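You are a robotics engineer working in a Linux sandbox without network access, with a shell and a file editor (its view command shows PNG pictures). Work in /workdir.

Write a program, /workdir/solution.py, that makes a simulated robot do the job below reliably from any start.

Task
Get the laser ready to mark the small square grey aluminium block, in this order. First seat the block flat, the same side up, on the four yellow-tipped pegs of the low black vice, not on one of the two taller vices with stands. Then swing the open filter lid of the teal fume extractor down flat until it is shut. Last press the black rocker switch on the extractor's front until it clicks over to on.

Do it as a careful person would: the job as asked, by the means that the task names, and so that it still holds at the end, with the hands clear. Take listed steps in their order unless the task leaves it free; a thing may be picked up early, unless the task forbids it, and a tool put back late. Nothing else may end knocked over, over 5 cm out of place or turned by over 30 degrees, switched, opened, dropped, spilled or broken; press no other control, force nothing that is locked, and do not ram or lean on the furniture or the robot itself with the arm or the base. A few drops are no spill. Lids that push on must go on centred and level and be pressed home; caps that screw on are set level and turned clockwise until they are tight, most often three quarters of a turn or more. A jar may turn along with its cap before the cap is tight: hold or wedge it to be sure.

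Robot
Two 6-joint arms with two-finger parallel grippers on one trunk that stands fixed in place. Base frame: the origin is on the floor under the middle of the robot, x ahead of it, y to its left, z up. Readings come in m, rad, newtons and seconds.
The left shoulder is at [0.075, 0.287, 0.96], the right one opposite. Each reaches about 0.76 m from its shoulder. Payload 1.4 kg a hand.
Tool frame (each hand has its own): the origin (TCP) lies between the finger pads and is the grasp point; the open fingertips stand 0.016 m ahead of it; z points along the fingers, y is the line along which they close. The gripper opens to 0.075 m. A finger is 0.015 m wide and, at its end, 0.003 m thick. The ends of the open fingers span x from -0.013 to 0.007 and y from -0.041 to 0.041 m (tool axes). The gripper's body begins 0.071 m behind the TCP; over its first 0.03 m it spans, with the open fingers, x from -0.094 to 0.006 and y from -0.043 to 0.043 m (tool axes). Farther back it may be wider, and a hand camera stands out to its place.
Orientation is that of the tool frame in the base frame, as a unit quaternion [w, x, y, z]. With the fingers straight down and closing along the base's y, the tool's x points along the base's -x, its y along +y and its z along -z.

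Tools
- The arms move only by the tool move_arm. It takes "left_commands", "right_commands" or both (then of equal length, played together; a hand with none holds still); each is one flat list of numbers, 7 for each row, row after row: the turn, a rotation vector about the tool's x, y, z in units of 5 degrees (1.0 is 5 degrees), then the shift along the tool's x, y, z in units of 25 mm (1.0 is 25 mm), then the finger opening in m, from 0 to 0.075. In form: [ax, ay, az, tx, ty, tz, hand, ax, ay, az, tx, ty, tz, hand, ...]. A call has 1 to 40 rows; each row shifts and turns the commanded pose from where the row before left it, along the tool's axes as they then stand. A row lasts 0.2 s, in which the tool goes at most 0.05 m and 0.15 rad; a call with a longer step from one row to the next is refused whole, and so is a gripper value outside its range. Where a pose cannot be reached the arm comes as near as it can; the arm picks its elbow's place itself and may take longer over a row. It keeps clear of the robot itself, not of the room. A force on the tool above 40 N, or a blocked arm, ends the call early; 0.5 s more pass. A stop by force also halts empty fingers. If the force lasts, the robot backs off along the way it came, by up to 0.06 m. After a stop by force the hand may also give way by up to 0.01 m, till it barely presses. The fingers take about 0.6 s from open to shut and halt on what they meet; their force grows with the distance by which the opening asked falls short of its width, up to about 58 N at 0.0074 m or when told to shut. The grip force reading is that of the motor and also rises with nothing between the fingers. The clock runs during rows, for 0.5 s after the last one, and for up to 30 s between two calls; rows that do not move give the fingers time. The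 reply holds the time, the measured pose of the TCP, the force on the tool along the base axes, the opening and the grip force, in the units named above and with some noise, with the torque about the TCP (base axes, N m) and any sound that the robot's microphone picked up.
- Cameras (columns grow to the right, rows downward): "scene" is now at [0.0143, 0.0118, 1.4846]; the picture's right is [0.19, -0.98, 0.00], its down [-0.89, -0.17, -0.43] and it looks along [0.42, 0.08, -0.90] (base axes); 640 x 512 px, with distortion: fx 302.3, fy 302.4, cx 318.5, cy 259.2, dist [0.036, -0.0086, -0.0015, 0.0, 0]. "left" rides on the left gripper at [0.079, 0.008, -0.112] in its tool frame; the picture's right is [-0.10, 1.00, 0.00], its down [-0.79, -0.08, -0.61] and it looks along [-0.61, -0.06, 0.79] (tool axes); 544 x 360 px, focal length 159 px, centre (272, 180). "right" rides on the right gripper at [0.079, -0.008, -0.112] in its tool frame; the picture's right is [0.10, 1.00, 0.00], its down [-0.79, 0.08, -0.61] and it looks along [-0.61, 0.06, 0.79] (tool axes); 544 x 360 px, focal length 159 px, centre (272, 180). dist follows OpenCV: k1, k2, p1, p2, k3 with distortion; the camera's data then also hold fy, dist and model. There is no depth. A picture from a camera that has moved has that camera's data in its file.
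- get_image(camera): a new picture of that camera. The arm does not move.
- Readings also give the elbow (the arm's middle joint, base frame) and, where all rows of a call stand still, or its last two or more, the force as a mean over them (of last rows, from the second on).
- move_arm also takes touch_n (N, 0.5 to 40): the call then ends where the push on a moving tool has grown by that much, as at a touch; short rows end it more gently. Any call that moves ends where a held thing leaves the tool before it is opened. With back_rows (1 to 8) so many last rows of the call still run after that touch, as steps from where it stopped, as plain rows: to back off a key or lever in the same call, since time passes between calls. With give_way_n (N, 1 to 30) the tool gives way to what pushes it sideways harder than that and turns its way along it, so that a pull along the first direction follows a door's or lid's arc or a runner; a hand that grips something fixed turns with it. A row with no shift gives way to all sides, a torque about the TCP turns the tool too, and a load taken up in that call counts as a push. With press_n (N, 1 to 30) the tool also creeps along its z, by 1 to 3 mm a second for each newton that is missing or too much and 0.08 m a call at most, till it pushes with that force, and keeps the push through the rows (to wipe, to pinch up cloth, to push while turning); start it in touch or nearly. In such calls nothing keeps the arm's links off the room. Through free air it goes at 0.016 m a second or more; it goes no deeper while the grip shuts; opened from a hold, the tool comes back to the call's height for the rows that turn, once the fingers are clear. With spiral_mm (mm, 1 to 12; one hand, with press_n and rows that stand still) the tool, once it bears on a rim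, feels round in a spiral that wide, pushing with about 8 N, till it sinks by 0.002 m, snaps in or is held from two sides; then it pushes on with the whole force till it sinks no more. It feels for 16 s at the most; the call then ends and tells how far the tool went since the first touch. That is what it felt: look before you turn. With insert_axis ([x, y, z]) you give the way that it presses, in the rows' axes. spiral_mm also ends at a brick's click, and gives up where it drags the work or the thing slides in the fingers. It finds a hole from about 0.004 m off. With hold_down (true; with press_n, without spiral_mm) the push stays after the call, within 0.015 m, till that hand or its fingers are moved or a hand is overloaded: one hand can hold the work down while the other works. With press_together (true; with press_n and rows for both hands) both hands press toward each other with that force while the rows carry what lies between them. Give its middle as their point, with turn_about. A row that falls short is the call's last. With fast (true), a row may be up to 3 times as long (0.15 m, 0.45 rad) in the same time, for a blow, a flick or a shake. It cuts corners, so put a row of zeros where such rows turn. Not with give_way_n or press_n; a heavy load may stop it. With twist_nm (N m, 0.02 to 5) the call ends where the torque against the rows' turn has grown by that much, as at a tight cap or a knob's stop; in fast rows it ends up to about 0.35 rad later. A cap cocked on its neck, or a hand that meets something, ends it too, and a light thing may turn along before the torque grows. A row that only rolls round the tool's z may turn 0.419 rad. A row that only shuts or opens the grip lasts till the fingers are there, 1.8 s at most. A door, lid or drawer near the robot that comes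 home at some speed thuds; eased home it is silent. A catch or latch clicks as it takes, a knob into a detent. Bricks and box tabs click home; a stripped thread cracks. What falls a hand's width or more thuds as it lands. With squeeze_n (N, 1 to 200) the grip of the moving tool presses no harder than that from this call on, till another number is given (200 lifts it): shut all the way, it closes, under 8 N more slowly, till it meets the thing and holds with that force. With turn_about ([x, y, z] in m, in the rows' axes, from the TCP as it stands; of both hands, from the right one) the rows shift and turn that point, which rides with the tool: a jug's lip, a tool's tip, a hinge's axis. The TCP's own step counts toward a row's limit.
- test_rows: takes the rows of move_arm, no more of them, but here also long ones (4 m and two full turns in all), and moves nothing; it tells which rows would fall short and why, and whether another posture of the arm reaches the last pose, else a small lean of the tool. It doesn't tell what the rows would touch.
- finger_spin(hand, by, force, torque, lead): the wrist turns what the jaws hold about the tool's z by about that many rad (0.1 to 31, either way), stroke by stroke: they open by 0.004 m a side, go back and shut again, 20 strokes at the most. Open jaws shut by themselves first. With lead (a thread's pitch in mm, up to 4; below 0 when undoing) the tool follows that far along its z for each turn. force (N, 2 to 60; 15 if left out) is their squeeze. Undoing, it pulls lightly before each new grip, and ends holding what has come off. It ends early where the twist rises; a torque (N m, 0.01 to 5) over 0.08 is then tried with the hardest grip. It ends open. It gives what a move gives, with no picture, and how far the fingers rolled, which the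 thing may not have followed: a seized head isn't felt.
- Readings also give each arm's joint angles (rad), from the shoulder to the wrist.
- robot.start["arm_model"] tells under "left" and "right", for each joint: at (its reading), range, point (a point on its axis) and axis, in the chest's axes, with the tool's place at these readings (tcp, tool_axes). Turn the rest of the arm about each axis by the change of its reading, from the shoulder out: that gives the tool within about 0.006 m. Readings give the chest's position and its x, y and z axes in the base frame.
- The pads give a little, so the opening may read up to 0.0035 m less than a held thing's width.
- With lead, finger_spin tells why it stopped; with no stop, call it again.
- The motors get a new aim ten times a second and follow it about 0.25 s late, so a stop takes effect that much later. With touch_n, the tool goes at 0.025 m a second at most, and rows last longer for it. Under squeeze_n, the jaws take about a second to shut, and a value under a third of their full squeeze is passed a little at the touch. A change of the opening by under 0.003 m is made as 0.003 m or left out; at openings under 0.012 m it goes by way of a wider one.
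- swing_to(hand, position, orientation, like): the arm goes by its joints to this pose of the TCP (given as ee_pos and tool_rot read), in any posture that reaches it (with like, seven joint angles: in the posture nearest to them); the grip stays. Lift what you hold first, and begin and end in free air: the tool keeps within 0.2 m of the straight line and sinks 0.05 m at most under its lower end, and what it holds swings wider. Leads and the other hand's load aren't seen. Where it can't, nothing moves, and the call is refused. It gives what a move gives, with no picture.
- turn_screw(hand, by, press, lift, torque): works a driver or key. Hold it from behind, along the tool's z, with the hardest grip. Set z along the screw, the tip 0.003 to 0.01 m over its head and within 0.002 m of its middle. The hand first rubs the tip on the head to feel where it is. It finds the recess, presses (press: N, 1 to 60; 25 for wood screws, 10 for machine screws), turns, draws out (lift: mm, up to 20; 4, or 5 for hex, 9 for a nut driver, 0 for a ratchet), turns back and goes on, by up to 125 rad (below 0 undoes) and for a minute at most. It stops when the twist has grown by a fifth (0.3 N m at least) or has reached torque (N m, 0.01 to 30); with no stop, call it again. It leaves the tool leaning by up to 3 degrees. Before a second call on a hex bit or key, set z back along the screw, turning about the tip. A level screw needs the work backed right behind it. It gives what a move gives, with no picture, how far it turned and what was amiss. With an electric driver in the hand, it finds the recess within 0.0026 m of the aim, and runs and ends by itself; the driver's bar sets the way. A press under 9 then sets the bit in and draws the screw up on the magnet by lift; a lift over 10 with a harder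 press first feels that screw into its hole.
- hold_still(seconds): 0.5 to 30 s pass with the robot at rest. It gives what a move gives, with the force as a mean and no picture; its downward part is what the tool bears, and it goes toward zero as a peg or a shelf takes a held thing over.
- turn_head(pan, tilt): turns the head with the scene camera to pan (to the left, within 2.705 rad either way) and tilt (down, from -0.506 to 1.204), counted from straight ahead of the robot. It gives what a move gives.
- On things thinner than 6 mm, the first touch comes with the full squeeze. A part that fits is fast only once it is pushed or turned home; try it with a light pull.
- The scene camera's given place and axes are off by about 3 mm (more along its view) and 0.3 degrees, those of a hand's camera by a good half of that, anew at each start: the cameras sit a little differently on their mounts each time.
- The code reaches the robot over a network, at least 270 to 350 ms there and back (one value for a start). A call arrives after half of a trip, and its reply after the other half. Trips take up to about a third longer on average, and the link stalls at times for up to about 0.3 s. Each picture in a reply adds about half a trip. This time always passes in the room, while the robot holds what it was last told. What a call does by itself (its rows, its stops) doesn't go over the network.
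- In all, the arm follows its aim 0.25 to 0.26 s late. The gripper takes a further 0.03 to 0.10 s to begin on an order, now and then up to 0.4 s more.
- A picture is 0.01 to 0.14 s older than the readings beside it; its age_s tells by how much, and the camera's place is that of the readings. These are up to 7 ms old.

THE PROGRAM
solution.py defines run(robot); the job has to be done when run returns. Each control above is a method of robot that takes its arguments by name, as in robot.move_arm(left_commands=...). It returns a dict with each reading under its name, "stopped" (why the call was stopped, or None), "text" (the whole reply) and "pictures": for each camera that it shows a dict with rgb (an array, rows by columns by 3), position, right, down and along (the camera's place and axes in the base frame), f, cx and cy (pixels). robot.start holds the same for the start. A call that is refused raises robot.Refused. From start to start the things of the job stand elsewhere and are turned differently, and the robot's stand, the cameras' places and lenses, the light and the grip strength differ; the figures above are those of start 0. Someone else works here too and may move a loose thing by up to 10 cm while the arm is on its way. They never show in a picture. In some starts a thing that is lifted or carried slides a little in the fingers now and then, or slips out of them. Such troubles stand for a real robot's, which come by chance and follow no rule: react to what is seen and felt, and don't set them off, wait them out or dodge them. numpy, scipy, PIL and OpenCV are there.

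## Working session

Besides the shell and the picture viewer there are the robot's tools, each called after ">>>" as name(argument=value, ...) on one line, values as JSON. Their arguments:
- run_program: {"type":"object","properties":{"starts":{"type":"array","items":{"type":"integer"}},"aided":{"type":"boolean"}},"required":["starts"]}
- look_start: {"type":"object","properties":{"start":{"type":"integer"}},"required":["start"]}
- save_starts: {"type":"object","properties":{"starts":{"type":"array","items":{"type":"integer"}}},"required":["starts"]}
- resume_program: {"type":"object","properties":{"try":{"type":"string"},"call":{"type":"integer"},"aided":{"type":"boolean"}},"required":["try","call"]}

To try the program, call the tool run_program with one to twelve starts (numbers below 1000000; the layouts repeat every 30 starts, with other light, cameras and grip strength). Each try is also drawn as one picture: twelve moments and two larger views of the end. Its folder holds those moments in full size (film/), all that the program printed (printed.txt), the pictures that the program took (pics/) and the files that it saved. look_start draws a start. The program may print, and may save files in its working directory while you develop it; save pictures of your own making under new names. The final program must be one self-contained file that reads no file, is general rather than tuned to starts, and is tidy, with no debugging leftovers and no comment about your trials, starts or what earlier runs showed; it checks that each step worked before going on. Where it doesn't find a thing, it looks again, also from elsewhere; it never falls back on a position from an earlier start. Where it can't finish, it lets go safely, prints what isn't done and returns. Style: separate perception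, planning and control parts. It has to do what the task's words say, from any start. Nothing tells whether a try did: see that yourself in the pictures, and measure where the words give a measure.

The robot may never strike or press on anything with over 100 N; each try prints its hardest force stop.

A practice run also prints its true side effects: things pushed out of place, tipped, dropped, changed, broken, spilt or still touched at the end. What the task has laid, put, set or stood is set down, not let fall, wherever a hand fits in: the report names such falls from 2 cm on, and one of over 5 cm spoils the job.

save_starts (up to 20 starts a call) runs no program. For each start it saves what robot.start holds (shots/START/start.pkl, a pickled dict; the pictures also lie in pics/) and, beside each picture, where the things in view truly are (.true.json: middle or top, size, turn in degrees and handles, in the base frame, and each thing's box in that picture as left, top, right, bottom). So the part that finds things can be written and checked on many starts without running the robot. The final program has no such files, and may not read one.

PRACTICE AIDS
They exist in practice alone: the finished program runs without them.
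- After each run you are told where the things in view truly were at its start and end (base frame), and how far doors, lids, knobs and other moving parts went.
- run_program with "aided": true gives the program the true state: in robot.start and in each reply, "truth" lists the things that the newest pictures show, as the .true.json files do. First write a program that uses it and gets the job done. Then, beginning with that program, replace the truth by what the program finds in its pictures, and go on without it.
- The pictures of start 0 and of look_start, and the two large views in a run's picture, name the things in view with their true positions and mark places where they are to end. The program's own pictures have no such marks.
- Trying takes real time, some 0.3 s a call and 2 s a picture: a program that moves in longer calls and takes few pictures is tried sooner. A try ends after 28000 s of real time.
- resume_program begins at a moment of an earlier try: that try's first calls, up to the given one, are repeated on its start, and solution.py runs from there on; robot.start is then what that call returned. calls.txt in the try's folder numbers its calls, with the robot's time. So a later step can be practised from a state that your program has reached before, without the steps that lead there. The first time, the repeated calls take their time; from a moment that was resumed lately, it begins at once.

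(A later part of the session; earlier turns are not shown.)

>>> run_program(starts=[1,2,3,5,14,28], aided=true)

```text
start 1: the program ran to its end; ended at 65 s after 44 calls; force stops 0; side effects: none; picture: runs/016_start1/film.png
truly, at the start (base frame, m): aluminium block middle [0.449, 0.334, 0.76], turned -88.0 degrees; flat peg vice pegs top [0.47, 0.224, 0.824], turned -90.0 degrees; extractor filter lid middle [0.62, -0.251, 0.854], turned to 80.0 degrees (shut 0.0, open 88.0); extractor switch middle [0.576, -0.163, 0.804], turned to -12.0 degrees (shut -12.0, open 12.0); lens cap middle [0.522, 0.129, 1.09], turned -90.0 degrees; mouse menu button middle [0.483, -0.154, 0.775], slid to -0.0 (shut 0.0, open 0.001); mouse click button middle [0.486, -0.177, 0.775], slid to -0.0 (shut 0.0, open 0.001); wireless mouse middle [0.503, -0.164, 0.767], turned -83.0 degrees; wooden stick middle [0.489, -0.082, 0.753], turned -90.0 degrees; long hex key middle [0.504, -0.097, 0.752], turned -90.0 degrees; flat peg vice screw middle [0.47, 0.177, 0.802], turned to 0.0 degrees (shut 0.0, open 360.0); flat peg vice jaw middle [0.47, 0.204, 0.811], slid to -0.0 (shut -0.018, open 0.002); key strap middle [0.544, -0.297, 1.098]; short hex key middle [0.517, -0.102, 0.752], turned -90.0 degrees; flat peg vice middle [0.47, 0.222, 0.811], turned -90.0 degrees; laser key middle [0.522, -0.35, 1.113], turned to -0.0 degrees (shut 0.0, open 90.0)
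truly, at the end (base frame, m): aluminium block middle [0.449, 0.334, 0.76], turned -88.0 degrees; flat peg vice pegs top [0.47, 0.224, 0.824], turned -90.0 degrees; extractor filter lid middle [0.62, -0.251, 0.854], turned to 80.0 degrees (shut 0.0, open 88.0); extractor switch middle [0.576, -0.163, 0.806], turned to 12.0 degrees (shut -12.0, open 12.0); key strap middle [0.544, -0.297, 1.098]; tray side clamp middle [0.541, 0.309, 0.976], slid to 0.0 (shut 0.0, open 0.064); laser key middle [0.522, -0.35, 1.113], turned to -0.0 degrees (shut 0.0, open 90.0); emergency stop middle [0.519, -0.405, 1.116], slid to 0.0 (shut 0.0, open 0.007); mouse click button middle [0.486, -0.177, 0.775], slid to -0.0 (shut 0.0, open 0.001); mouse menu button middle [0.483, -0.154, 0.775], slid to -0.0 (shut 0.0, open 0.001); laptop tray middle [0.582, 0.512, 0.985], turned to -0.0 degrees (shut 0.0, open 40.0); wireless mouse middle [0.503, -0.164, 0.767], turned -83.0 degrees; spare key middle [0.581, -0.312, 1.174], turned -91.0 degrees; lens locker door middle [0.506, 0.517, 0.827], turned to 0.0 degrees (shut 0.0, open 100.0); laser source button middle [0.535, -0.464, 1.117], slid to -0.0 (shut 0.0, open 0.003); white plastic block middle [0.431, 0.468, 0.757], turned -90.0 degrees
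truly, parts that move: extractor filter lid turns from 0 (shut) to 88 (open) degrees: 80 at the start, 80 to 80 on the way, 80 at the end; extractor switch turns from -12 (shut) to 12 (open) degrees: -12 at the start, -12 to 12 on the way, 12 at the end; mouse menu button slides from 0 (shut) to 1 (open) mm: -0 at the start, -0 to -0 on the way, -0 at the end; mouse click button slides from 0 (shut) to 1 (open) mm: -0 at the start, -0 to -0 on the way, -0 at the end; flat peg vice screw turns from 0 (shut) to 360 (open) degrees: 0 at the start, 0 to 0 on the way, 0 at the end; flat peg vice jaw slides from -18 (shut) to 2 (open) mm: -0 at the start, -0 to -0 on the way, -0 at the end; laser key turns from 0 (shut) to 90 (open) degrees: -0 at the start, -0 to -0 on the way, -0 at the end; tray side clamp slides from 0 (shut) to 64 (open) mm: 0 at the start, 0 to 0 on the way, 0 at the end
  44 r rows 22 tool [ 334.5 -251.3  994.9] lag [-1.4  0.3 -5.3] [0.3 0.8 0.3] F [-0.9, 1.8, -2.0] w 0.0/42N
END cpu 6.1

start 2: the program ran to its end; ended at 111 s after 91 calls; force stops 0; side effects: none; picture: runs/016_start2/film.png
truly, at the start (base frame, m): aluminium block middle [0.507, 0.371, 0.76], turned 6.0 degrees; flat peg vice pegs top [0.47, 0.224, 0.824], turned -90.0 degrees; extractor filter lid middle [0.62, -0.251, 0.854], turned to 80.0 degrees (shut 0.0, open 88.0); extractor switch middle [0.576, -0.163, 0.804], turned to -12.0 degrees (shut -12.0, open 12.0); white plastic block middle [0.431, 0.468, 0.757], turned -90.0 degrees; mouse menu button middle [0.483, -0.154, 0.775], slid to -0.0 (shut 0.0, open 0.001); mouse click button middle [0.486, -0.177, 0.775], slid to -0.0 (shut 0.0, open 0.001); lens locker door middle [0.506, 0.517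, 0.827], turned to 0.0 degrees (shut 0.0, open 100.0); tray side clamp middle [0.541, 0.309, 0.976], slid to 0.0 (shut 0.0, open 0.064); wireless mouse middle [0.503, -0.164, 0.767], turned -83.0 degrees; key strap middle [0.544, -0.297, 1.098]; wooden stick middle [0.489, -0.082, 0.753], turned -90.0 degrees; laptop tray middle [0.582, 0.512, 0.985], turned to -0.0 degrees (shut 0.0, open 40.0); long hex key middle [0.504, -0.097, 0.752], turned -90.0 degrees; laser key middle [0.522, -0.35, 1.113], turned to -0.0 degrees (shut 0.0, open 90.0); flat peg vice middle [0.47, 0.222, 0.811], turned -90.0 degrees
truly, at the end (base frame, m): aluminium block middle [0.507, 0.371, 0.76], turned 6.0 degrees; flat peg vice pegs top [0.47, 0.224, 0.824], turned -90.0 degrees; extractor filter lid middle [0.626, -0.253, 0.854], turned to 80.1 degrees (shut 0.0, open 88.0); extractor switch middle [0.581, -0.165, 0.806], turned to 12.0 degrees (shut -12.0, open 12.0); key strap middle [0.544, -0.297, 1.098]; laser key middle [0.522, -0.35, 1.113], turned to -0.0 degrees (shut 0.0, open 90.0); emergency stop middle [0.519, -0.405, 1.116], slid to 0.0 (shut 0.0, open 0.007); mouse click button middle [0.486, -0.177, 0.775], slid to -0.0 (shut 0.0, open 0.001); mouse menu button middle [0.483, -0.154, 0.775], slid to -0.0 (shut 0.0, open 0.001); tray side clamp middle [0.541, 0.309, 0.976], slid to 0.0 (shut 0.0, open 0.064); laptop tray middle [0.582, 0.512, 0.985], turned to -0.0 degrees (shut 0.0, open 40.0); wireless mouse middle [0.503, -0.164, 0.767], turned -83.0 degrees; laser source button middle [0.535, -0.464, 1.117], slid to -0.0 (shut 0.0, open 0.003); spare key middle [0.581, -0.312, 1.174], turned -91.0 degrees; lens locker door middle [0.506, 0.517, 0.827], turned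 to 0.0 degrees (shut 0.0, open 100.0); white plastic block middle [0.431, 0.468, 0.757], turned -90.0 degrees
truly, parts that move: extractor filter lid turns from 0 (shut) to 88 (open) degrees: 80 at the start, 80 to 80.1 on the way, 80.1 at the end; extractor switch turns from -12 (shut) to 12 (open) degrees: -12 at the start, -12 to 12 on the way, 12 at the end; mouse menu button slides from 0 (shut) to 1 (open) mm: -0 at the start, -0 to -0 on the way, -0 at the end; mouse click button slides from 0 (shut) to 1 (open) mm: -0 at the start, -0 to -0 on the way, -0 at the end; lens locker door turns from 0 (shut) to 100 (open) degrees: 0 at the start, 0 to 0 on the way, 0 at the end; tray side clamp slides from 0 (shut) to 64 (open) mm: 0 at the start, 0 to 0 on the way, 0 at the end; laptop tray turns from 0 (shut) to 40 (open) degrees: -0 at the start, -0 to -0 on the way, -0 at the end; laser key turns from 0 (shut) to 90 (open) degrees: -0 at the start, -0 to -0 on the way, -0 at the end
  91 r rows 25 tool [ 335.7 -250.9  996.9] lag [-0.2  0.4 -3.2] [0.3 0.6 0.2] F [-1.9, -0.2, -3.2] w 0.0/42N
END cpu 7.1

start 3: the program ran to its end; ended at 112 s after 89 calls; force stops 0; side effects: none; picture: runs/016_start3/film.png
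truly, at the start (base frame, m): aluminium block middle [0.393, 0.339, 0.76], turned 130.0 degrees; flat peg vice pegs top [0.42, 0.174, 0.824], turned -90.0 degrees; extractor filter lid middle [0.57, -0.301, 0.854], turned to 80.0 degrees (shut 0.0, open 88.0); extractor switch middle [0.526, -0.213, 0.804], turned to -12.0 degrees (shut -12.0, open 12.0); key strap middle [0.494, -0.347, 1.098]; lens cap middle [0.472, 0.079, 1.09], turned -90.0 degrees; flat peg vice screw middle [0.42, 0.127, 0.802], turned to 0.0 degrees (shut 0.0, open 360.0); flat peg vice jaw middle [0.42, 0.154, 0.811], slid to -0.0 (shut -0.018, open 0.002); laser key middle [0.472, -0.4, 1.113], turned to -0.0 degrees (shut 0.0, open 90.0); flat peg vice middle [0.42, 0.172, 0.811], turned -90.0 degrees; mouse click button middle [0.436, -0.227, 0.775], slid to -0.0 (shut 0.0, open 0.001); mouse menu button middle [0.433, -0.204, 0.775], slid to -0.0 (shut 0.0, open 0.001); wireless mouse middle [0.453, -0.214, 0.767], turned -83.0 degrees; emergency stop middle [0.469, -0.455, 1.116], slid to 0.0 (shut 0.0, open 0.007); tray side clamp middle [0.491, 0.259, 0.976], slid to 0.0 (shut 0.0, open 0.064); spare key middle [0.531, -0.362, 1.174], turned -91.0 degrees
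truly, at the end (base frame, m): aluminium block middle [0.393, 0.339, 0.76], turned 130.0 degrees; flat peg vice pegs top [0.42, 0.174, 0.824], turned -90.0 degrees; extractor filter lid middle [0.574, -0.301, 0.854], turned to 80.1 degrees (shut 0.0, open 88.0); extractor switch middle [0.531, -0.213, 0.806], turned to 12.0 degrees (shut -12.0, open 12.0); laser key middle [0.472, -0.4, 1.113], turned to -0.0 degrees (shut 0.0, open 90.0); emergency stop middle [0.469, -0.455, 1.116], slid to 0.0 (shut 0.0, open 0.007); key strap middle [0.494, -0.347, 1.098]; tray side clamp middle [0.491, 0.259, 0.976], slid to 0.0 (shut 0.0, open 0.064); laptop tray middle [0.532, 0.462, 0.985], turned to -0.0 degrees (shut 0.0, open 40.0); sheet clamp bar middle [0.528, -0.472, 1.166], turned -92.0 degrees; spare key middle [0.531, -0.362, 1.174], turned -91.0 degrees; lens locker door middle [0.456, 0.467, 0.827], turned to 0.0 degrees (shut 0.0, open 100.0); mouse click button middle [0.436, -0.227, 0.775], slid to -0.0 (shut 0.0, open 0.001); mouse wheel middle [0.429, -0.217, 0.772], turned to -0.0 degrees (shut 0.0, open 360.0); lens cap middle [0.472, 0.079, 1.09], turned -90.0 degrees; mouse menu button middle [0.433, -0.204, 0.775], slid to -0.0 (shut 0.0, open 0.001)
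truly, parts that move: extractor filter lid turns from 0 (shut) to 88 (open) degrees: 80 at the start, 80 to 80.1 on the way, 80.1 at the end; extractor switch turns from -12 (shut) to 12 (open) degrees: -12 at the start, -12 to 12 on the way, 12 at the end; flat peg vice screw turns from 0 (shut) to 360 (open) degrees: 0 at the start, 0 to 0 on the way, 0 at the end; flat peg vice jaw slides from -18 (shut) to 2 (open) mm: -0 at the start, -0 to -0 on the way, -0 at the end; laser key turns from 0 (shut) to 90 (open) degrees: -0 at the start, -0 to -0 on the way, -0 at the end; mouse click button slides from 0 (shut) to 1 (open) mm: -0 at the start, -0 to -0 on the way, -0 at the end; mouse menu button slides from 0 (shut) to 1 (open) mm: -0 at the start, -0 to -0 on the way, -0 at the end; emergency stop slides from 0 (shut) to 7 (open) mm: 0 at the start, 0 to 0 on the way, 0 at the end
  89 r rows 22 tool [ 323.4 -395.1  998.9] lag [ 0.1  0.3 -0.8] [ 0.2 -0.1  0. ] F [-1.5, 1.5, -1.5] w 0.0/42N
END cpu 9.5

start 5: the program ran to its end; ended at 74 s after 50 calls; force stops 0; side effects: none; picture: runs/016_start5/film.png
truly, at the start (base frame, m): aluminium block middle [0.414, 0.297, 0.76], turned -83.0 degrees; flat peg vice pegs top [0.42, 0.174, 0.824], turned -90.0 degrees; extractor filter lid middle [0.57, -0.301, 0.854], turned to 80.0 degrees (shut 0.0, open 88.0); extractor switch middle [0.526, -0.213, 0.804], turned to -12.0 degrees (shut -12.0, open 12.0); key strap middle [0.494, -0.347, 1.098]; mouse click button middle [0.436, -0.227, 0.775], slid to -0.0 (shut 0.0, open 0.001); mouse menu button middle [0.433, -0.204, 0.775], slid to -0.0 (shut 0.0, open 0.001); flat peg vice screw middle [0.42, 0.127, 0.802], turned to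 0.0 degrees (shut 0.0, open 360.0); flat peg vice jaw middle [0.42, 0.154, 0.811], slid to -0.0 (shut -0.018, open 0.002); wireless mouse middle [0.453, -0.214, 0.767], turned -83.0 degrees; flat peg vice middle [0.42, 0.172, 0.811], turned -90.0 degrees; wooden stick middle [0.439, -0.132, 0.753], turned -90.0 degrees; long hex key middle [0.454, -0.147, 0.752], turned -90.0 degrees; emergency stop middle [0.469, -0.455, 1.116], slid to 0.0 (shut 0.0, open 0.007); tray side clamp middle [0.491, 0.259, 0.976], slid to 0.0 (shut 0.0, open 0.064); white backing tile middle [0.492, 0.106, 0.78], turned -90.0 degrees
truly, at the end (base frame, m): aluminium block middle [0.414, 0.297, 0.76], turned -83.0 degrees; flat peg vice pegs top [0.42, 0.174, 0.824], turned -90.0 degrees; extractor filter lid middle [0.572, -0.301, 0.854], turned to 80.0 degrees (shut 0.0, open 88.0); extractor switch middle [0.528, -0.213, 0.806], turned to 12.0 degrees (shut -12.0, open 12.0); key strap middle [0.494, -0.347, 1.098]; tray side clamp middle [0.491, 0.259, 0.976], slid to 0.0 (shut 0.0, open 0.064); laser key middle [0.472, -0.4, 1.113], turned to -0.0 degrees (shut 0.0, open 90.0); emergency stop middle [0.469, -0.455, 1.116], slid to 0.0 (shut 0.0, open 0.007); laptop tray middle [0.532, 0.462, 0.985], turned to -0.0 degrees (shut 0.0, open 40.0); mouse click button middle [0.436, -0.227, 0.775], slid to -0.0 (shut 0.0, open 0.001); mouse menu button middle [0.433, -0.204, 0.775], slid to -0.0 (shut 0.0, open 0.001); wireless mouse middle [0.453, -0.214, 0.767], turned -83.0 degrees; spare key middle [0.531, -0.362, 1.174], turned -91.0 degrees; laser source button middle [0.485, -0.514, 1.117], slid to -0.0 (shut 0.0, open 0.003); lens locker door middle [0.456, 0.467, 0.827],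 turned to 0.0 degrees (shut 0.0, open 100.0); lens cap middle [0.472, 0.079, 1.09], turned -90.0 degrees
truly, parts that move: extractor filter lid turns from 0 (shut) to 88 (open) degrees: 80 at the start, 80 to 80 on the way, 80 at the end; extractor switch turns from -12 (shut) to 12 (open) degrees: -12 at the start, -12 to 12 on the way, 12 at the end; mouse click button slides from 0 (shut) to 1 (open) mm: -0 at the start, -0 to -0 on the way, -0 at the end; mouse menu button slides from 0 (shut) to 1 (open) mm: -0 at the start, -0 to -0 on the way, -0 at the end; flat peg vice screw turns from 0 (shut) to 360 (open) degrees: 0 at the start, 0 to 0 on the way, 0 at the end; flat peg vice jaw slides from -18 (shut) to 2 (open) mm: -0 at the start, -0 to -0 on the way, -0 at the end; emergency stop slides from 0 (shut) to 7 (open) mm: 0 at the start, 0 to 0 on the way, 0 at the end; tray side clamp slides from 0 (shut) to 64 (open) mm: 0 at the start, 0 to 0 on the way, 0 at the end
  50 r rows 24 tool [ 340.2 -299.1  995.1] lag [-0.   0.9 -4.8] [ 0.4  0.7 -0. ] F [0.1, 0.9, -2.0] w 0.0/42N
END cpu 7.1

start 14: the program ran to its end; ended at 68 s after 55 calls; force stops 0; side effects: none; picture: runs/016_start14/film.png
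truly, at the start (base frame, m): aluminium block middle [0.653, -0.05, 0.76], turned 149.0 degrees; flat peg vice pegs top [0.491, -0.103, 0.824], turned -135.0 degrees; extractor filter lid middle [0.261, -0.545, 0.854], turned to 80.0 degrees (shut 0.0, open 88.0); extractor switch middle [0.292, -0.451, 0.804], turned to -12.0 degrees (shut -12.0, open 12.0); extractor hose middle [0.364, -0.513, 0.902], turned to 0.0 degrees (shut -25.0, open 22.0); mouse menu button middle [0.233, -0.38, 0.775], slid to -0.0 (shut 0.0, open 0.001); key strap middle [0.175, -0.523, 1.098]; mouse click button middle [0.219, -0.398, 0.775], slid to -0.0 (shut 0.0, open 0.001); mouse wheel middle [0.221, -0.386, 0.772], turned to -0.0 degrees (shut 0.0, open 360.0); wireless mouse middle [0.24, -0.401, 0.767], turned -128.0 degrees; long hex key middle [0.288, -0.354, 0.752], turned -135.0 degrees; wooden stick middle [0.288, -0.333, 0.753], turned -135.0 degrees; short hex key middle [0.293, -0.367, 0.752], turned -135.0 degrees; grey used filter middle [0.298, -0.527, 0.791], turned -140.0 degrees; lens cap middle [0.46, -0.207, 1.09], turned -135.0 degrees; fume extractor middle [0.357, -0.528, 0.792], turned -140.0 degrees
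truly, at the end (base frame, m): aluminium block middle [0.653, -0.05, 0.76], turned 149.0 degrees; flat peg vice pegs top [0.491, -0.103, 0.824], turned -135.0 degrees; extractor filter lid middle [0.261, -0.545, 0.854], turned to 80.0 degrees (shut 0.0, open 88.0); extractor switch middle [0.292, -0.451, 0.806], turned to 12.0 degrees (shut -12.0, open 12.0); mouse click button middle [0.219, -0.398, 0.775], slid to -0.0 (shut 0.0, open 0.001); mouse menu button middle [0.233, -0.38, 0.775], slid to -0.0 (shut 0.0, open 0.001); wireless mouse middle [0.24, -0.401, 0.767], turned -128.0 degrees; mouse wheel middle [0.221, -0.386, 0.772], turned to -0.0 degrees (shut 0.0, open 360.0); short hex key middle [0.293, -0.367, 0.752], turned -135.0 degrees; long hex key middle [0.288, -0.354, 0.752], turned -135.0 degrees; grey used filter middle [0.298, -0.527, 0.791], turned -140.0 degrees; extractor hose middle [0.364, -0.513, 0.902], turned to 0.0 degrees (shut -25.0, open 22.0); wooden stick middle [0.288, -0.333, 0.753], turned -135.0 degrees; fume extractor middle [0.357, -0.528, 0.792], turned -140.0 degrees; glasses case lid middle [0.503, -0.454, 0.821], turned to -0.0 degrees (shut 0.0, open 95.0); glasses case middle [0.504, -0.455, 0.788], turned -143.0 degrees
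truly, parts that move: extractor filter lid turns from 0 (shut) to 88 (open) degrees: 80 at the start, 80 to 80 on the way, 80 at the end; extractor switch turns from -12 (shut) to 12 (open) degrees: -12 at the start, -12 to 12 on the way, 12 at the end; extractor hose turns from -25 (shut) to 22 (open) degrees: 0 at the start, 0 to 0 on the way, 0 at the end; mouse menu button slides from 0 (shut) to 1 (open) mm: -0 at the start, -0 to -0 on the way, -0 at the end; mouse click button slides from 0 (shut) to 1 (open) mm: -0 at the start, -0 to -0 on the way, -0 at the end; mouse wheel turns from 0 (shut) to 360 (open) degrees: -0 at the start, -0 to -0 on the way, -0 at the end; laser head slides from -100 (shut) to 120 (open) mm: -0 at the start, -0 to -0 on the way, -0 at the end; glasses case lid turns from 0 (shut) to 95 (open) degrees: -0 at the start, -0 to -0 on the way, -0 at the end
<run_path>.Trouble: there is no free way back for the right arm
END cpu 15.7

start 28: the program ran to its end; ended at 90 s after 60 calls; force stops 0; side effects: none; picture: runs/016_start28/film.png
truly, at the start (base frame, m): aluminium block middle [0.579, -0.183, 0.76], turned -52.0 degrees; flat peg vice pegs top [0.455, -0.209, 0.824], turned -135.0 degrees; extractor filter lid middle [0.225, -0.651, 0.854], turned to 80.0 degrees (shut 0.0, open 88.0); extractor switch middle [0.257, -0.557, 0.804], turned to -12.0 degrees (shut -12.0, open 12.0); stop screw middle [0.247, -0.335, 0.779], turned -135.0 degrees; stop screw middle [0.265, -0.354, 0.779], turned -135.0 degrees; stop screw middle [0.283, -0.372, 0.779], turned -135.0 degrees; flat peg vice screw middle [0.422, -0.243, 0.802], turned to 0.0 degrees (shut 0.0, open 360.0); flat peg vice jaw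 middle [0.441, -0.223, 0.811], slid to -0.0 (shut -0.018, open 0.002); wooden stick middle [0.253, -0.439, 0.753], turned -135.0 degrees; long hex key middle [0.252, -0.46, 0.752], turned -135.0 degrees; flat peg vice middle [0.454, -0.211, 0.811], turned -135.0 degrees; mouse menu button middle [0.198, -0.486, 0.775], slid to -0.0 (shut 0.0, open 0.001); pale blue plastic mat middle [0.424, -0.299, 0.751], turned -135.0 degrees; mouse wheel middle [0.186, -0.492, 0.772], turned to -0.0 degrees (shut 0.0, open 360.0); white backing tile middle [0.458, -0.308, 0.78], turned -135.0 degrees
truly, at the end (base frame, m): aluminium block middle [0.579, -0.183, 0.76], turned -52.0 degrees; flat peg vice pegs top [0.455, -0.209, 0.824], turned -135.0 degrees; extractor filter lid middle [0.225, -0.651, 0.854], turned to 80.0 degrees (shut 0.0, open 88.0); extractor switch middle [0.257, -0.557, 0.806], turned to 12.0 degrees (shut -12.0, open 12.0); key strap middle [0.14, -0.629, 1.098]; laser key middle [0.086, -0.652, 1.113], turned to -0.0 degrees (shut 0.0, open 90.0); spare key middle [0.155, -0.666, 1.174], turned -135.0 degrees; extractor hose middle [0.329, -0.619, 0.902], turned to 0.0 degrees (shut -25.0, open 22.0); emergency stop middle [0.045, -0.689, 1.116], slid to 0.0 (shut 0.0, open 0.007); lens cap middle [0.425, -0.313, 1.09], turned -135.0 degrees; mouse menu button middle [0.198, -0.486, 0.775], slid to -0.0 (shut 0.0, open 0.001); mouse click button middle [0.183, -0.504, 0.775], slid to -0.0 (shut 0.0, open 0.001); mouse wheel middle [0.186, -0.492, 0.772], turned to -0.0 degrees (shut 0.0, open 360.0); wireless mouse middle [0.205, -0.507, 0.767], turned -128.0 degrees; stop screw middle [0.283, -0.372, 0.779], turned -135.0 degrees; stop screw middle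 [0.265, -0.354, 0.779], turned -135.0 degrees
truly, parts that move: extractor filter lid turns from 0 (shut) to 88 (open) degrees: 80 at the start, 80 to 80 on the way, 80 at the end; extractor switch turns from -12 (shut) to 12 (open) degrees: -12 at the start, -12 to 12 on the way, 12 at the end; flat peg vice screw turns from 0 (shut) to 360 (open) degrees: 0 at the start, 0 to 0 on the way, 0 at the end; flat peg vice jaw slides from -18 (shut) to 2 (open) mm: -0 at the start, -0 to -0 on the way, -0 at the end; mouse menu button slides from 0 (shut) to 1 (open) mm: -0 at the start, -0 to -0 on the way, -0 at the end; mouse wheel turns from 0 (shut) to 360 (open) degrees: -0 at the start, -0 to -0 on the way, -0 at the end; laser key turns from 0 (shut) to 90 (open) degrees: -0 at the start, -0 to -0 on the way, -0 at the end; extractor hose turns from -25 (shut) to 22 (open) degrees: 0 at the start, 0 to 0 on the way, 0 at the end
  60 r rows 43 tool [ 205.6 -473.2 1058.7] lag [-2.4  2.9 -1.4] [0.1 0.4 0.3] F [-1.6, 1.6, -2.0] w 0.0/38N
END cpu 12.2
```

```bash
cd /workdir; for s in 1 2 3 5 14 28; do echo "=== $s"; sed -n '/-> switch_on/,$p' runs/016_start$s/dev.txt | grep -E "push|!!|crept|route|rows|NO" | sed "s/('filter', 80..), //" | cut -c1-150; done
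```

```text
=== 1
     push cost 8.8 yaw -7 pitch 75 roll 86
     push cost 5.1 yaw -4 pitch 70 roll 90
     push cost 5.1 yaw -4 pitch 70 roll 90
     route 3 room [33.8  5.4]
  11 r rows 20 tool [ 504.6 -159.4  835.9] lag [ 3.7 -2.5  3.1] [-0.4 -0.5 -0.3] F [1.1, 0.0, 1.9] w 0.0/42N
  18 r crept 6 calls to [ 528.7 -157.7  823. ] miss [-0.5  0.6  0.8] [-0.1  0.2  0.1] F [-2.7, -0.2, 3.4]
  26 r crept 7 calls to [ 557.  -160.3  812.7] miss [-0.2 -0.9  0.3] [ 0.1  0.  -0.1] F [-2.8, 0.3, 2.0]
  28 r push [1 0] tipE [-8.9 -0.7 58.1] aim off [ 3.4 -1.   1.2] F [-4.0, 0.2, 2.7] [('switch', -11.7)]
  30 r push [3 0] tipE [-8.9 -0.3 56.5] aim off [ 9.  -2.1 12.2] F [-4.8, 0.7, 0.8] [('switch', -11.7)]
  32 r push [5 0] tipE [-8.4 -2.1 56.1] aim off [14.2 -3.6 23.2] F [-4.4, -0.1, 1.4] [('switch', -11.7)]
  34 r push [5.  0.7] tipE [-7.7 -1.4 57. ] aim off [15.9 -1.9 28.3] F [-7.3, -0.6, 1.4] [('switch', -11.6)]
  36 r push [5.  1.4] tipE [-8.   0.3 57.9] aim off [17.5 -1.5 33.2] F [-5.7, -0.6, 1.0] [('switch', -11.5)]
  38 r push [5.  2.1] tipE [-8.4  2.  58.2] aim off [19.1 -1.6 38. ] F [-6.7, 0.2, -1.2] [('switch', -11.4)]
  40 r push [5.  2.8] tipE [-8.3  2.1 58.7] aim off [20.4 -2.6 42.9] F [-7.5, -0.4, -0.1] [('switch', -10.9)]
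   !! 41 move_arm None ['heard: click']
  42 r push [5.  3.5] tipE [ 0.2  6.6 77.4] aim off [13.8 -6.6 31.8] F [-5.6, -0.4, -3.9] [('switch', 12.0)]
  43 r rows 10 tool [ 512.8 -153.8  841.4] lag [-0.4 -1.3 -7.6] [ 1.2  0.  -0.8] F [2.6, -0.5, -3.6] w 0.0/41N
     route 2 room [ 9.8 64.9]
  44 r rows 22 tool [ 334.5 -251.3  994.9] lag [-1.4  0.3 -5.3] [0.3 0.8 0.3] F [-0.9, 1.8, -2.0] w 0.0/42N
=== 2
     push cost 9.6 yaw -8 pitch 75 roll 89
     push cost 5.1 yaw -5 pitch 70 roll 89
     push cost 5.1 yaw -5 pitch 70 roll 89
     route 3 room [46.7  5.1]
  11 r rows 24 tool [ 506.3 -153.5  836.3] lag [ 1.1 -1.3  3. ] [-0.1 -0.5 -0.2] F [1.6, -0.3, 2.3] w 0.0/42N
  19 r crept 7 calls to [ 534.3 -154.1  822.8] miss [ 0.7 -0.7  0.8] [-0.   0.1  0.1] F [-2.5, -0.1, 0.9]
  26 r crept 6 calls to [ 563.  -156.3  812.6] miss [-0.3 -0.7 -1. ] [ 0.1  0.  -0.1] F [-3.1, 0.5, 2.2]
  28 r push [1 0] tipE [-12.   -0.   52.6] aim off [ 6.9 -2.8  5.6] F [-4.7, 0.4, 1.3] [('filter', 80.0)]
  30 r push [3 0] tipE [-11.3   0.4  50.3] aim off [12.1 -4.6 18.2] F [-4.2, 0.1, 1.7] [('filter', 80.0)]
  32 r push [5 0] tipE [-10.9   0.5  51.2] aim off [17.2 -6.7 28.9] F [-6.3, 0.2, 1.2] [('filter', 80.0)]
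  34 r push [5.  0.7] tipE [-10.9   0.2  50.3] aim off [18.8 -6.6 34.2] F [-7.0, 0.9, 1.7] [('filter', 80.0)]
  36 r push [5.  1.4] tipE [-11.    1.3  50.5] aim off [19.9 -6.1 38.7] F [-9.3, 0.2, -0.1] [('filter', 80.0)]
  38 r push [5.  2.1] tipE [-10.9   1.3  50.8] aim off [21.4 -6.1 43.4] F [-6.7, 1.0, -0.3] [('filter', 80.0)]
  40 r push [5.  2.8] tipE [-10.6   1.8  51.8] aim off [22.6 -6.1 47.8] F [-5.3, -0.2, -2.7] [('filter', 80.0)]
  42 r push [5.  3.5] tipE [-10.7   4.2  53.6] aim off [23.8 -8.6 51.9] F [-7.1, 1.4, -1.6] [('filter', 80.0)]
  44 r push [5.  4.2] tipE [-10.5   3.9  54.1] aim off [ 25.2 -10.2  56.8] F [-6.8, 1.5, -3.0] [('filter', 80.0)]
  46 r push [5.  4.9] tipE [-10.4   4.3  54.6] aim off [ 26.5 -11.5  61.9] F [-7.0, 0.1, -5.1] [('filter', 80.0)]
  48 r push [5.  5.6] tipE [-10.    4.   56.9] aim off [ 27.8 -12.8  65.7] F [-7.1, 0.6, -6.1] [('filter', 80.0)]
  49 r rows 12 tool [ 509.2 -148.8  826.1] lag [-0.6  0.2 -6. ] [ 0.8  0.1 -0.5] F [3.0, 0.0, -4.4] w 0.0/42N
     push cost 5.1 yaw -4 pitch 70 roll 89
     route 1 room [10.1 14.9]
  50 r rows 2 tool [ 507.4 -150.   831.5] lag [ 0.8  3.2 -1.6] [ 0.1 -0.  -0. ] F [-0.2, 1.5, -2.8] w 0.0/42N
  57 r crept 6 calls to [ 533.9 -152.4  822.9] miss [-0.8  0.6  0.5] [-0.1  0.   0. ] F [-2.2, 0.8, 1.5]
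  65 r crept 7 calls to [ 561.4 -153.6  812.6] miss [ 0.6 -0.6  0.5] [-0.1 -0.2 -0. ] F [-1.7, 0.0, 2.4]
  67 r push [2 0] tipE [-10.    0.6  54.1] aim off [ 6.5 -3.2  7.5] F [-3.5, 0.5, 0.9] [('filter', 80.0)]
  69 r push [4 0] tipE [-9.4 -0.5 54.3] aim off [12.2 -5.3 18.3] F [-3.8, -0.8, 1.6] [('filter', 80.1)]
  71 r push [6 0] tipE [-9.  -0.4 54.7] aim off [17.6 -7.1 29.3] F [-7.4, 1.2, 2.0] [('filter', 80.1)]
  73 r push [8 0] tipE [-8.7 -0.3 54.5] aim off [22.5 -9.1 39.9] F [-7.8, 1.4, 1.5] [('filter', 80.1)]
  75 r push [8.  0.7] tipE [-8.5 -0.2 54.8] aim off [24.  -9.  45.3] F [-9.1, 0.2, -0.2] [('filter', 80.1)]
  77 r push [8.  1.4] tipE [-8.7  0.3 54.9] aim off [25.3 -8.2 50.7] F [-10.2, -0.5, 0.7] [('filter', 80.1)]
  79 r push [8.  2.1] tipE [-8.6  1.9 56.2] aim off [26.5 -9.2 55.1] F [-9.6, -0.4, -0.2] [('filter', 80.1)]
  81 r push [8.  2.8] tipE [-8.6  3.7 57.6] aim off [ 28.1 -11.2  59.6] F [-10.1, 0.5, 0.2] [('filter', 80.1)]
  83 r push [8.  3.5] tipE [-8.3  3.8 58.6] aim off [ 29.2 -12.3  64.9] F [-9.4, 1.4, -2.1] [('filter', 80.1)]
  85 r push [8.  4.2] tipE [-8.2  3.4 58.6] aim off [ 29.8 -13.1  69.9] F [-7.4, 1.5, -4.8] [('filter', 80.1)]
  87 r push [8.  4.9] tipE [-6.3  2.7 63. ] aim off [ 29.8 -13.5  71.6] F [-8.3, 1.6, -5.8] [('filter', 80.1)]
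   !! 88 move_arm None ['heard: click']
  89 r push [8.  5.6] tipE [ 2.5  1.7 84.9] aim off [ 22.2 -11.8  56.6] F [-5.9, 0.8, -5.1] [('filter', 80.1)]
  90 r rows 11 tool [ 519.6 -150.4  849.8] lag [ 0.5 -0.7 -6.2] [ 0.9  0.1 -0.6] F [2.3, -1.7, -5.6] w 0.0/42N
     route 2 room [11.6 63.8]
  91 r rows 25 tool [ 335.7 -250.9  996.9] lag [-0.2  0.4 -3.2] [0.3 0.6 0.2] F [-1.9, -0.2, -3.2] w 0.0/42N
=== 3
     push cost 10.7 yaw -10 pitch 76 roll 84
     push cost 5.6 yaw -5 pitch 67 roll 94
     push cost 5.6 yaw -5 pitch 67 roll 94
     route 3 room [48.  9.]
  11 r rows 22 tool [ 444.2 -204.2  838.1] lag [ 2.  -2.3  1.3] [-0.2 -0.5  0.1] F [0.7, -0.7, 2.1] w 0.0/42N
  19 r crept 7 calls to [ 469.8 -203.5  825.3] miss [ 0.3 -0.4 -0.1] [-0.  -0.2  0. ] F [-1.4, 0.2, 2.9]
  27 r crept 7 calls to [ 497.9 -206.2  813.6] miss [-0.8 -0.3 -0.2] [ 0.1  0.1 -0.2] F [-1.8, 1.0, 2.4]
  29 r push [1 0] tipE [-11.3  -0.1  53.8] aim off [ 5.3 -1.4  4.2] F [-3.3, -0.6, 1.8] [('filter', 80.0)]
  31 r push [3 0] tipE [-10.4   0.2  53.9] aim off [10.9 -3.3 14.6] F [-3.0, -0.2, 1.1] [('filter', 80.0)]
  33 r push [5 0] tipE [-10.3   0.1  53.7] aim off [16.5 -4.6 25.1] F [-5.7, 0.7, 2.2] [('filter', 80.0)]
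  35 r push [5.  0.7] tipE [-10.3   0.1  53. ] aim off [18.1 -4.  30.1] F [-6.2, 0.1, 1.5] [('filter', 80.0)]
  37 r push [5.  1.4] tipE [-9.3 -0.  53.8] aim off [19.5 -3.1 35.3] F [-4.7, 0.3, 1.6] [('filter', 80.0)]
  39 r push [5.  2.1] tipE [-9.4  0.4 53.9] aim off [21.  -3.  39.9] F [-5.9, 0.3, -0.7] [('filter', 80.0)]
  41 r push [5.  2.8] tipE [-9.4  1.8 55. ] aim off [22.7 -3.4 43.9] F [-7.2, -0.1, -3.3] [('filter', 80.0)]
  43 r push [5.  3.5] tipE [-9.4  3.4 56. ] aim off [24.  -5.2 47.7] F [-6.7, 0.6, -2.4] [('filter', 80.0)]
  45 r push [5.  4.2] tipE [-9.4  3.4 56.5] aim off [25.3 -6.6 51.9] F [-6.6, 1.1, -2.7] [('filter', 80.0)]
  47 r push [5.  4.9] tipE [-9.3  3.8 57.1] aim off [26.5 -7.8 56.5] F [-7.0, 0.6, -5.8] [('filter', 80.0)]
  49 r push [5.  5.6] tipE [-9.2  4.3 58.2] aim off [27.5 -9.5 60.4] F [-7.0, 1.4, -4.9] [('filter', 80.0)]
  50 r rows 12 tool [ 446.7 -198.8  834.6] lag [-0.6 -0.2 -3.8] [ 0.8  0.4 -0.2] F [1.2, -0.4, -6.6] w 0.0/42N
     push cost 5.6 yaw -5 pitch 68 roll 92
     route 1 room [10.5 14.5]
  51 r rows 2 tool [ 443.2 -201.1  836.2] lag [0.6 0.5 0.2] [ 0.3 -0.   0.3] F [1.3, -0.2, 0.4] w 0.0/41N
  58 r crept 6 calls to [ 470.1 -203.   824.8] miss [ 0.6 -0.2  1.2] [-0.4 -0.1  0.4] F [-1.8, 0.3, 3.6]
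  65 r crept 6 calls to [ 497.7 -205.1  813.4] miss [-0.6 -1.1  0.2] [-0.  -0.2 -0. ] F [-1.9, 1.2, 3.3]
  67 r push [2 0] tipE [-10.9   0.8  54.6] aim off [ 8.1 -3.1  8.1] F [-4.5, 0.3, 0.7] [('filter', 80.0)]
  69 r push [4 0] tipE [-10.4   0.1  53.8] aim off [13.5 -4.5 19.1] F [-5.0, 0.4, 2.1] [('filter', 80.1)]
  71 r push [6 0] tipE [-9.8 -0.3 53.6] aim off [18.9 -5.6 30. ] F [-7.0, -1.0, 1.5] [('filter', 80.1)]
  73 r push [8 0] tipE [-9.8 -0.5 52.9] aim off [23.9 -7.3 40.5] F [-9.1, 0.4, 0.7] [('filter', 80.1)]
  75 r push [8.  0.7] tipE [-9.1 -0.3 54. ] aim off [25.4 -6.5 45.2] F [-9.1, 0.3, -0.5] [('filter', 80.1)]
  77 r push [8.  1.4] tipE [-9.5  1.4 54.3] aim off [26.9 -7.4 49.3] F [-8.8, -0.2, -0.9] [('filter', 80.1)]
  79 r push [8.  2.1] tipE [-9.6  1.4 53.8] aim off [28.1 -7.5 54.2] F [-9.8, 0.4, 0.7] [('filter', 80.1)]
  81 r push [8.  2.8] tipE [-9.5  2.4 54.9] aim off [29.1 -7.9 58.6] F [-9.3, 0.6, -3.4] [('filter', 80.1)]
  83 r push [8.  3.5] tipE [-9.1  1.6 55.2] aim off [30.2 -8.7 63.4] F [-8.9, 0.2, -1.9] [('filter', 80.1)]
  85 r push [8.  4.2] tipE [-9.2  1.9 55.2] aim off [31.2 -9.3 68.1] F [-8.2, 0.5, -4.2] [('filter', 80.1)]
   !! 86 move_arm None ['heard: click']
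  87 r push [8.  4.9] tipE [ 1.7  4.2 84.2] aim off [ 21.7 -10.8  45.6] F [-7.9, 1.4, -3.1] [('filter', 80.1)]
  88 r rows 11 tool [ 455.3 -198.9  851.3] lag [ 0.5 -0.6 -5. ] [ 0.9  0.2 -0.3] F [2.0, 1.8, -0.2] w 0.0/42N
     route 2 room [ 9.1 52.6]
  89 r rows 22 tool [ 323.4 -395.1  998.9] lag [ 0.1  0.3 -0.8] [ 0.2 -0.1  0. ] F [-1.5, 1.5, -1.5] w 0.0/42N
=== 5
     push cost 11.2 yaw -10 pitch 76 roll 82
     push cost 5.8 yaw -5 pitch 66 roll 94
     push cost 5.8 yaw -5 pitch 66 roll 94
     route 2 room [36.9 10. ]
  11 r rows 26 tool [ 453.  -205.4  838.4] lag [ 1.  -0.3  0.1] [-0.2 -0.5  0. ] F [1.4, -0.1, 2.6] w 0.0/42N
  19 r crept 7 calls to [ 478.5 -206.8  825.8] miss [ 0.3 -0.1 -0.8] [ 0.1  0.1 -0. ] F [0.0, 1.4, 2.1]
  26 r crept 6 calls to [ 506.2 -209.4  813.7] miss [0.5 1.2 1.4] [-0.1 -0.  -0. ] F [-2.6, 0.7, 2.1]
  28 r push [1 0] tipE [-9.9 -0.3 56.9] aim off [ 4.4 -0.7  2. ] F [-2.4, -0.1, 2.8] [('filter', 80.0)]
  30 r push [3 0] tipE [-9.1 -1.1 56.3] aim off [10.  -2.3 12.8] F [-3.8, 1.7, 1.3] [('filter', 80.0)]
  32 r push [5 0] tipE [-8.  -0.7 56.2] aim off [15.2 -3.2 23.6] F [-6.2, -0.2, 0.6] [('filter', 80.0)]
  34 r push [5.  0.7] tipE [-8.  -0.7 56.2] aim off [16.7 -2.3 28.1] F [-6.5, -0.1, 0.1] [('filter', 80.0)]
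  36 r push [5.  1.4] tipE [-8.3  1.6 57.1] aim off [18.5 -3.4 32.2] F [-5.0, -0.7, 1.3] [('filter', 80.0)]
  38 r push [5.  2.1] tipE [-7.7  2.2 57.4] aim off [19.7 -3.9 36.8] F [-6.5, 0.3, 2.9] [('filter', 80.0)]
  40 r push [5.  2.8] tipE [-7.9  2.7 57.4] aim off [20.8 -4.8 40.7] F [-6.7, -0.3, -0.5] [('filter', 80.0)]
  42 r push [5.  3.5] tipE [-7.6  2.8 58.2] aim off [21.9 -5.8 45.1] F [-5.7, 0.1, -4.5] [('filter', 80.0)]
  44 r push [5.  4.2] tipE [-7.7  4.2 59.2] aim off [23.3 -7.1 49.4] F [-6.0, -0.4, -2.9] [('filter', 80.0)]
  46 r push [5.  4.9] tipE [-7.4  3.8 59.9] aim off [24.3 -8.7 53.7] F [-6.9, 0.6, -5.8] [('filter', 80.0)]
   !! 47 move_arm None ['heard: click']
  48 r push [5.  5.6] tipE [ 1.1  2.6 81. ] aim off [17.2 -8.2 37.2] F [-7.3, -0.5, -1.8] [('filter', 80.0)]
  49 r rows 10 tool [ 463.6 -205.9  850.9] lag [-0.1 -1.3 -6. ] [ 0.7 -0.2 -0.5] F [1.7, -0.2, -3.6] w 0.0/42N
     route 3 room [12.1 43.9]
  50 r rows 24 tool [ 340.2 -299.1  995.1] lag [-0.   0.9 -4.8] [ 0.4  0.7 -0. ] F [0.1, 0.9, -2.0] w 0.0/42N
=== 14
     push cost inf yaw -45 pitch 0 roll -120
     push cost 23.3 yaw 2 pitch 34 roll 91
     push cost 23.3 yaw 2 pitch 34 roll 91
     route 3 room [38.7 -4. ]
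  11 r rows 18 tool [ 261.2 -415.1  871.5] lag [-0.4  0.5  1.4] [ 0.2 -0.4 -0.5] F [1.3, -1.3, 1.1] w 0.0/46N
  19 r crept 7 calls to [ 274.  -426.7  845.5] miss [ 0.6  0.1 -0.2] [-0.   0.  -0.1] F [2.2, -2.2, 1.7]
       NO  fume extractor q 0.40 sup 0.80 len 4 at [ 300. -455.  750.] yaw -49.8 tilt 0.0 | off [ 5. -1.] 
  21 r rows 8 tool [ 248.5 -401.9  891.8] lag [-1.5  2.3 -3.3] [ 0.4  0.  -0. ] F [-2.8, -2.1, -4.1] w 0.0/46N
     push cost 23.3 yaw 2 pitch 34 roll 90
     route 1 room [19.1  9.7]
  22 r rows 3 tool [ 261.6 -415.5  872.9] lag [-0.  -0.   2.6] [-0.2 -0.1  0.1] F [-0.6, 1.0, 1.2] w 0.0/46N
  30 r crept 7 calls to [ 273.7 -426.9  845.4] miss [-0.6 -0.1  0.6] [-0.2 -0.1  0.1] F [1.1, 2.5, 3.3]
  38 r crept 7 calls to [ 286.  -438.1  820.5] miss [-0.6  1.2 -0.5] [ 0.2 -0.   0.2] F [-0.1, -1.3, -0.8]
  40 r push [2 0] tipE [-8.8 -0.3 57.7] aim off [ 8.6 -9.8  8.8] F [-2.9, 2.9, 0.6] [('switch', -11.9)]
  42 r push [4 0] tipE [-8.1 -0.3 57.8] aim off [ 16.  -17.8  18.8] F [-1.6, 4.4, 1.3] [('switch', -11.4)]
  44 r push [6 0] tipE [-7.7 -0.3 57.9] aim off [ 23.3 -26.3  29. ] F [-5.1, 4.7, -2.2] [('switch', -11.3)]
  46 r push [8 0] tipE [-6.8 -0.2 58.7] aim off [ 30.3 -34.5  39.3] F [-5.1, 5.6, -3.0] [('switch', -9.5)]
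  48 r push [8.  0.7] tipE [-7.2 -0.3 58.4] aim off [ 32.  -34.9  41.2] F [-4.7, 5.1, -4.2] [('switch', -8.9)]
  50 r push [8.  1.4] tipE [-7.1 -0.2 58.5] aim off [ 33.7 -35.3  43.3] F [-3.9, 6.4, -2.8] [('switch', -7.9)]
  52 r push [8.  2.1] tipE [-7.1 -0.2 58.6] aim off [ 35.  -35.4  44.8] F [-5.6, 6.2, -0.6] [('switch', -5.6)]
   !! 53 move_arm None ['heard: click']
  54 r push [8.  2.8] tipE [-5.   1.5 60.9] aim off [ 35.3 -35.8  45.9] F [-6.3, 5.0, -0.1] [('switch', 12.0)]
  55 r rows 12 tool [ 265.3 -419.1  871.2] lag [-1.3  2.4 -2.9] [ 0.5  0.4 -0. ] F [0.2, -0.1, -4.1] w 0.0/47N
     route None room [ 8.2 65.7]
     route None room [ 8.2 44.8]
     route None room [ 8.2 65.7]
     route None room [ 8.2 58.7]
     route None room [ 8.2 58.7]
     route None room [ 8.2 50. ]
=== 28
     push cost inf yaw -45 pitch 0 roll -120
     push cost 11.1 yaw 20 pitch 58 roll 139
     push cost 11.1 yaw 20 pitch 58 roll 139
     route 2 room [61.  20.9]
  21 r rows 22 tool [ 198.1 -524.7  848.4] lag [0.3 0.1 0.1] [ 0.  -0.5 -0.1] F [2.5, 1.7, 1.1] w 0.0/38N
  29 r crept 7 calls to [ 222.1 -537.1  832.3] miss [-0.4  1.2 -0.3] [ 0.1 -0.   0.3] F [-1.5, 0.4, 2.5]
  37 r crept 7 calls to [ 245.  -547.7  816.3] miss [-0.3 -0.7  0.8] [-0.  -0.1 -0.4] F [-0.9, 0.3, 2.8]
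  39 r push [1 0] tipE [-11.7   1.5  55.7] aim off [ 2.3 -7.5  3.1] F [-3.5, 2.5, 3.2] [('switch', -11.8)]
  41 r push [3 0] tipE [-10.9   2.1  55.4] aim off [  2.2 -14.7   7.8] F [-4.8, 3.6, 3.9] [('switch', -11.7)]
  43 r push [5 0] tipE [-10.8   2.   54.7] aim off [  2.2 -21.3  12.7] F [-3.8, 3.2, -0.2] [('switch', -11.7)]
  45 r push [5.  0.7] tipE [-10.4   1.6  55.3] aim off [  2.4 -21.7  14.6] F [-1.8, 4.4, -0.7] [('switch', -11.6)]
  47 r push [5.  1.4] tipE [-10.3   1.7  55.7] aim off [  2.6 -21.6  16.3] F [-2.0, 4.2, 1.1] [('switch', -11.6)]
  49 r push [5.  2.1] tipE [-10.4   2.   56. ] aim off [  2.6 -22.2  18.3] F [-3.8, 1.8, -0.9] [('switch', -11.5)]
  51 r push [5.  2.8] tipE [-10.9   2.5  56.2] aim off [  2.7 -22.9  19.9] F [-2.0, 3.0, -3.4] [('switch', -11.5)]
  53 r push [5.  3.5] tipE [-10.9   2.9  58. ] aim off [  2.4 -24.   20.7] F [-1.0, 4.0, -4.7] [('switch', -11.1)]
  55 r push [5.  4.2] tipE [-11.    2.9  59.2] aim off [  2.1 -24.7  21.9] F [-1.4, 3.0, -5.6] [('switch', -10.6)]
   !! 56 move_arm None ['heard: click']
  57 r push [5.  4.9] tipE [-7.8  3.7 70.6] aim off [ -0.5 -23.9  13.4] F [-3.8, 5.2, -2.9] [('switch', 12.0)]
  58 r rows 9 tool [ 203.6 -529.1  857. ] lag [ 1.2 -1.1 -1.3] [-0.2 -0.5  0.3] F [2.9, -2.0, -4.4] w 0.0/38N
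     route 3 room [32.8 63.2]
  60 r rows 43 tool [ 205.6 -473.2 1058.7] lag [-2.4  2.9 -1.4] [0.1 0.4 0.3] F [-1.6, 1.6, -2.0] w 0.0/38N
```

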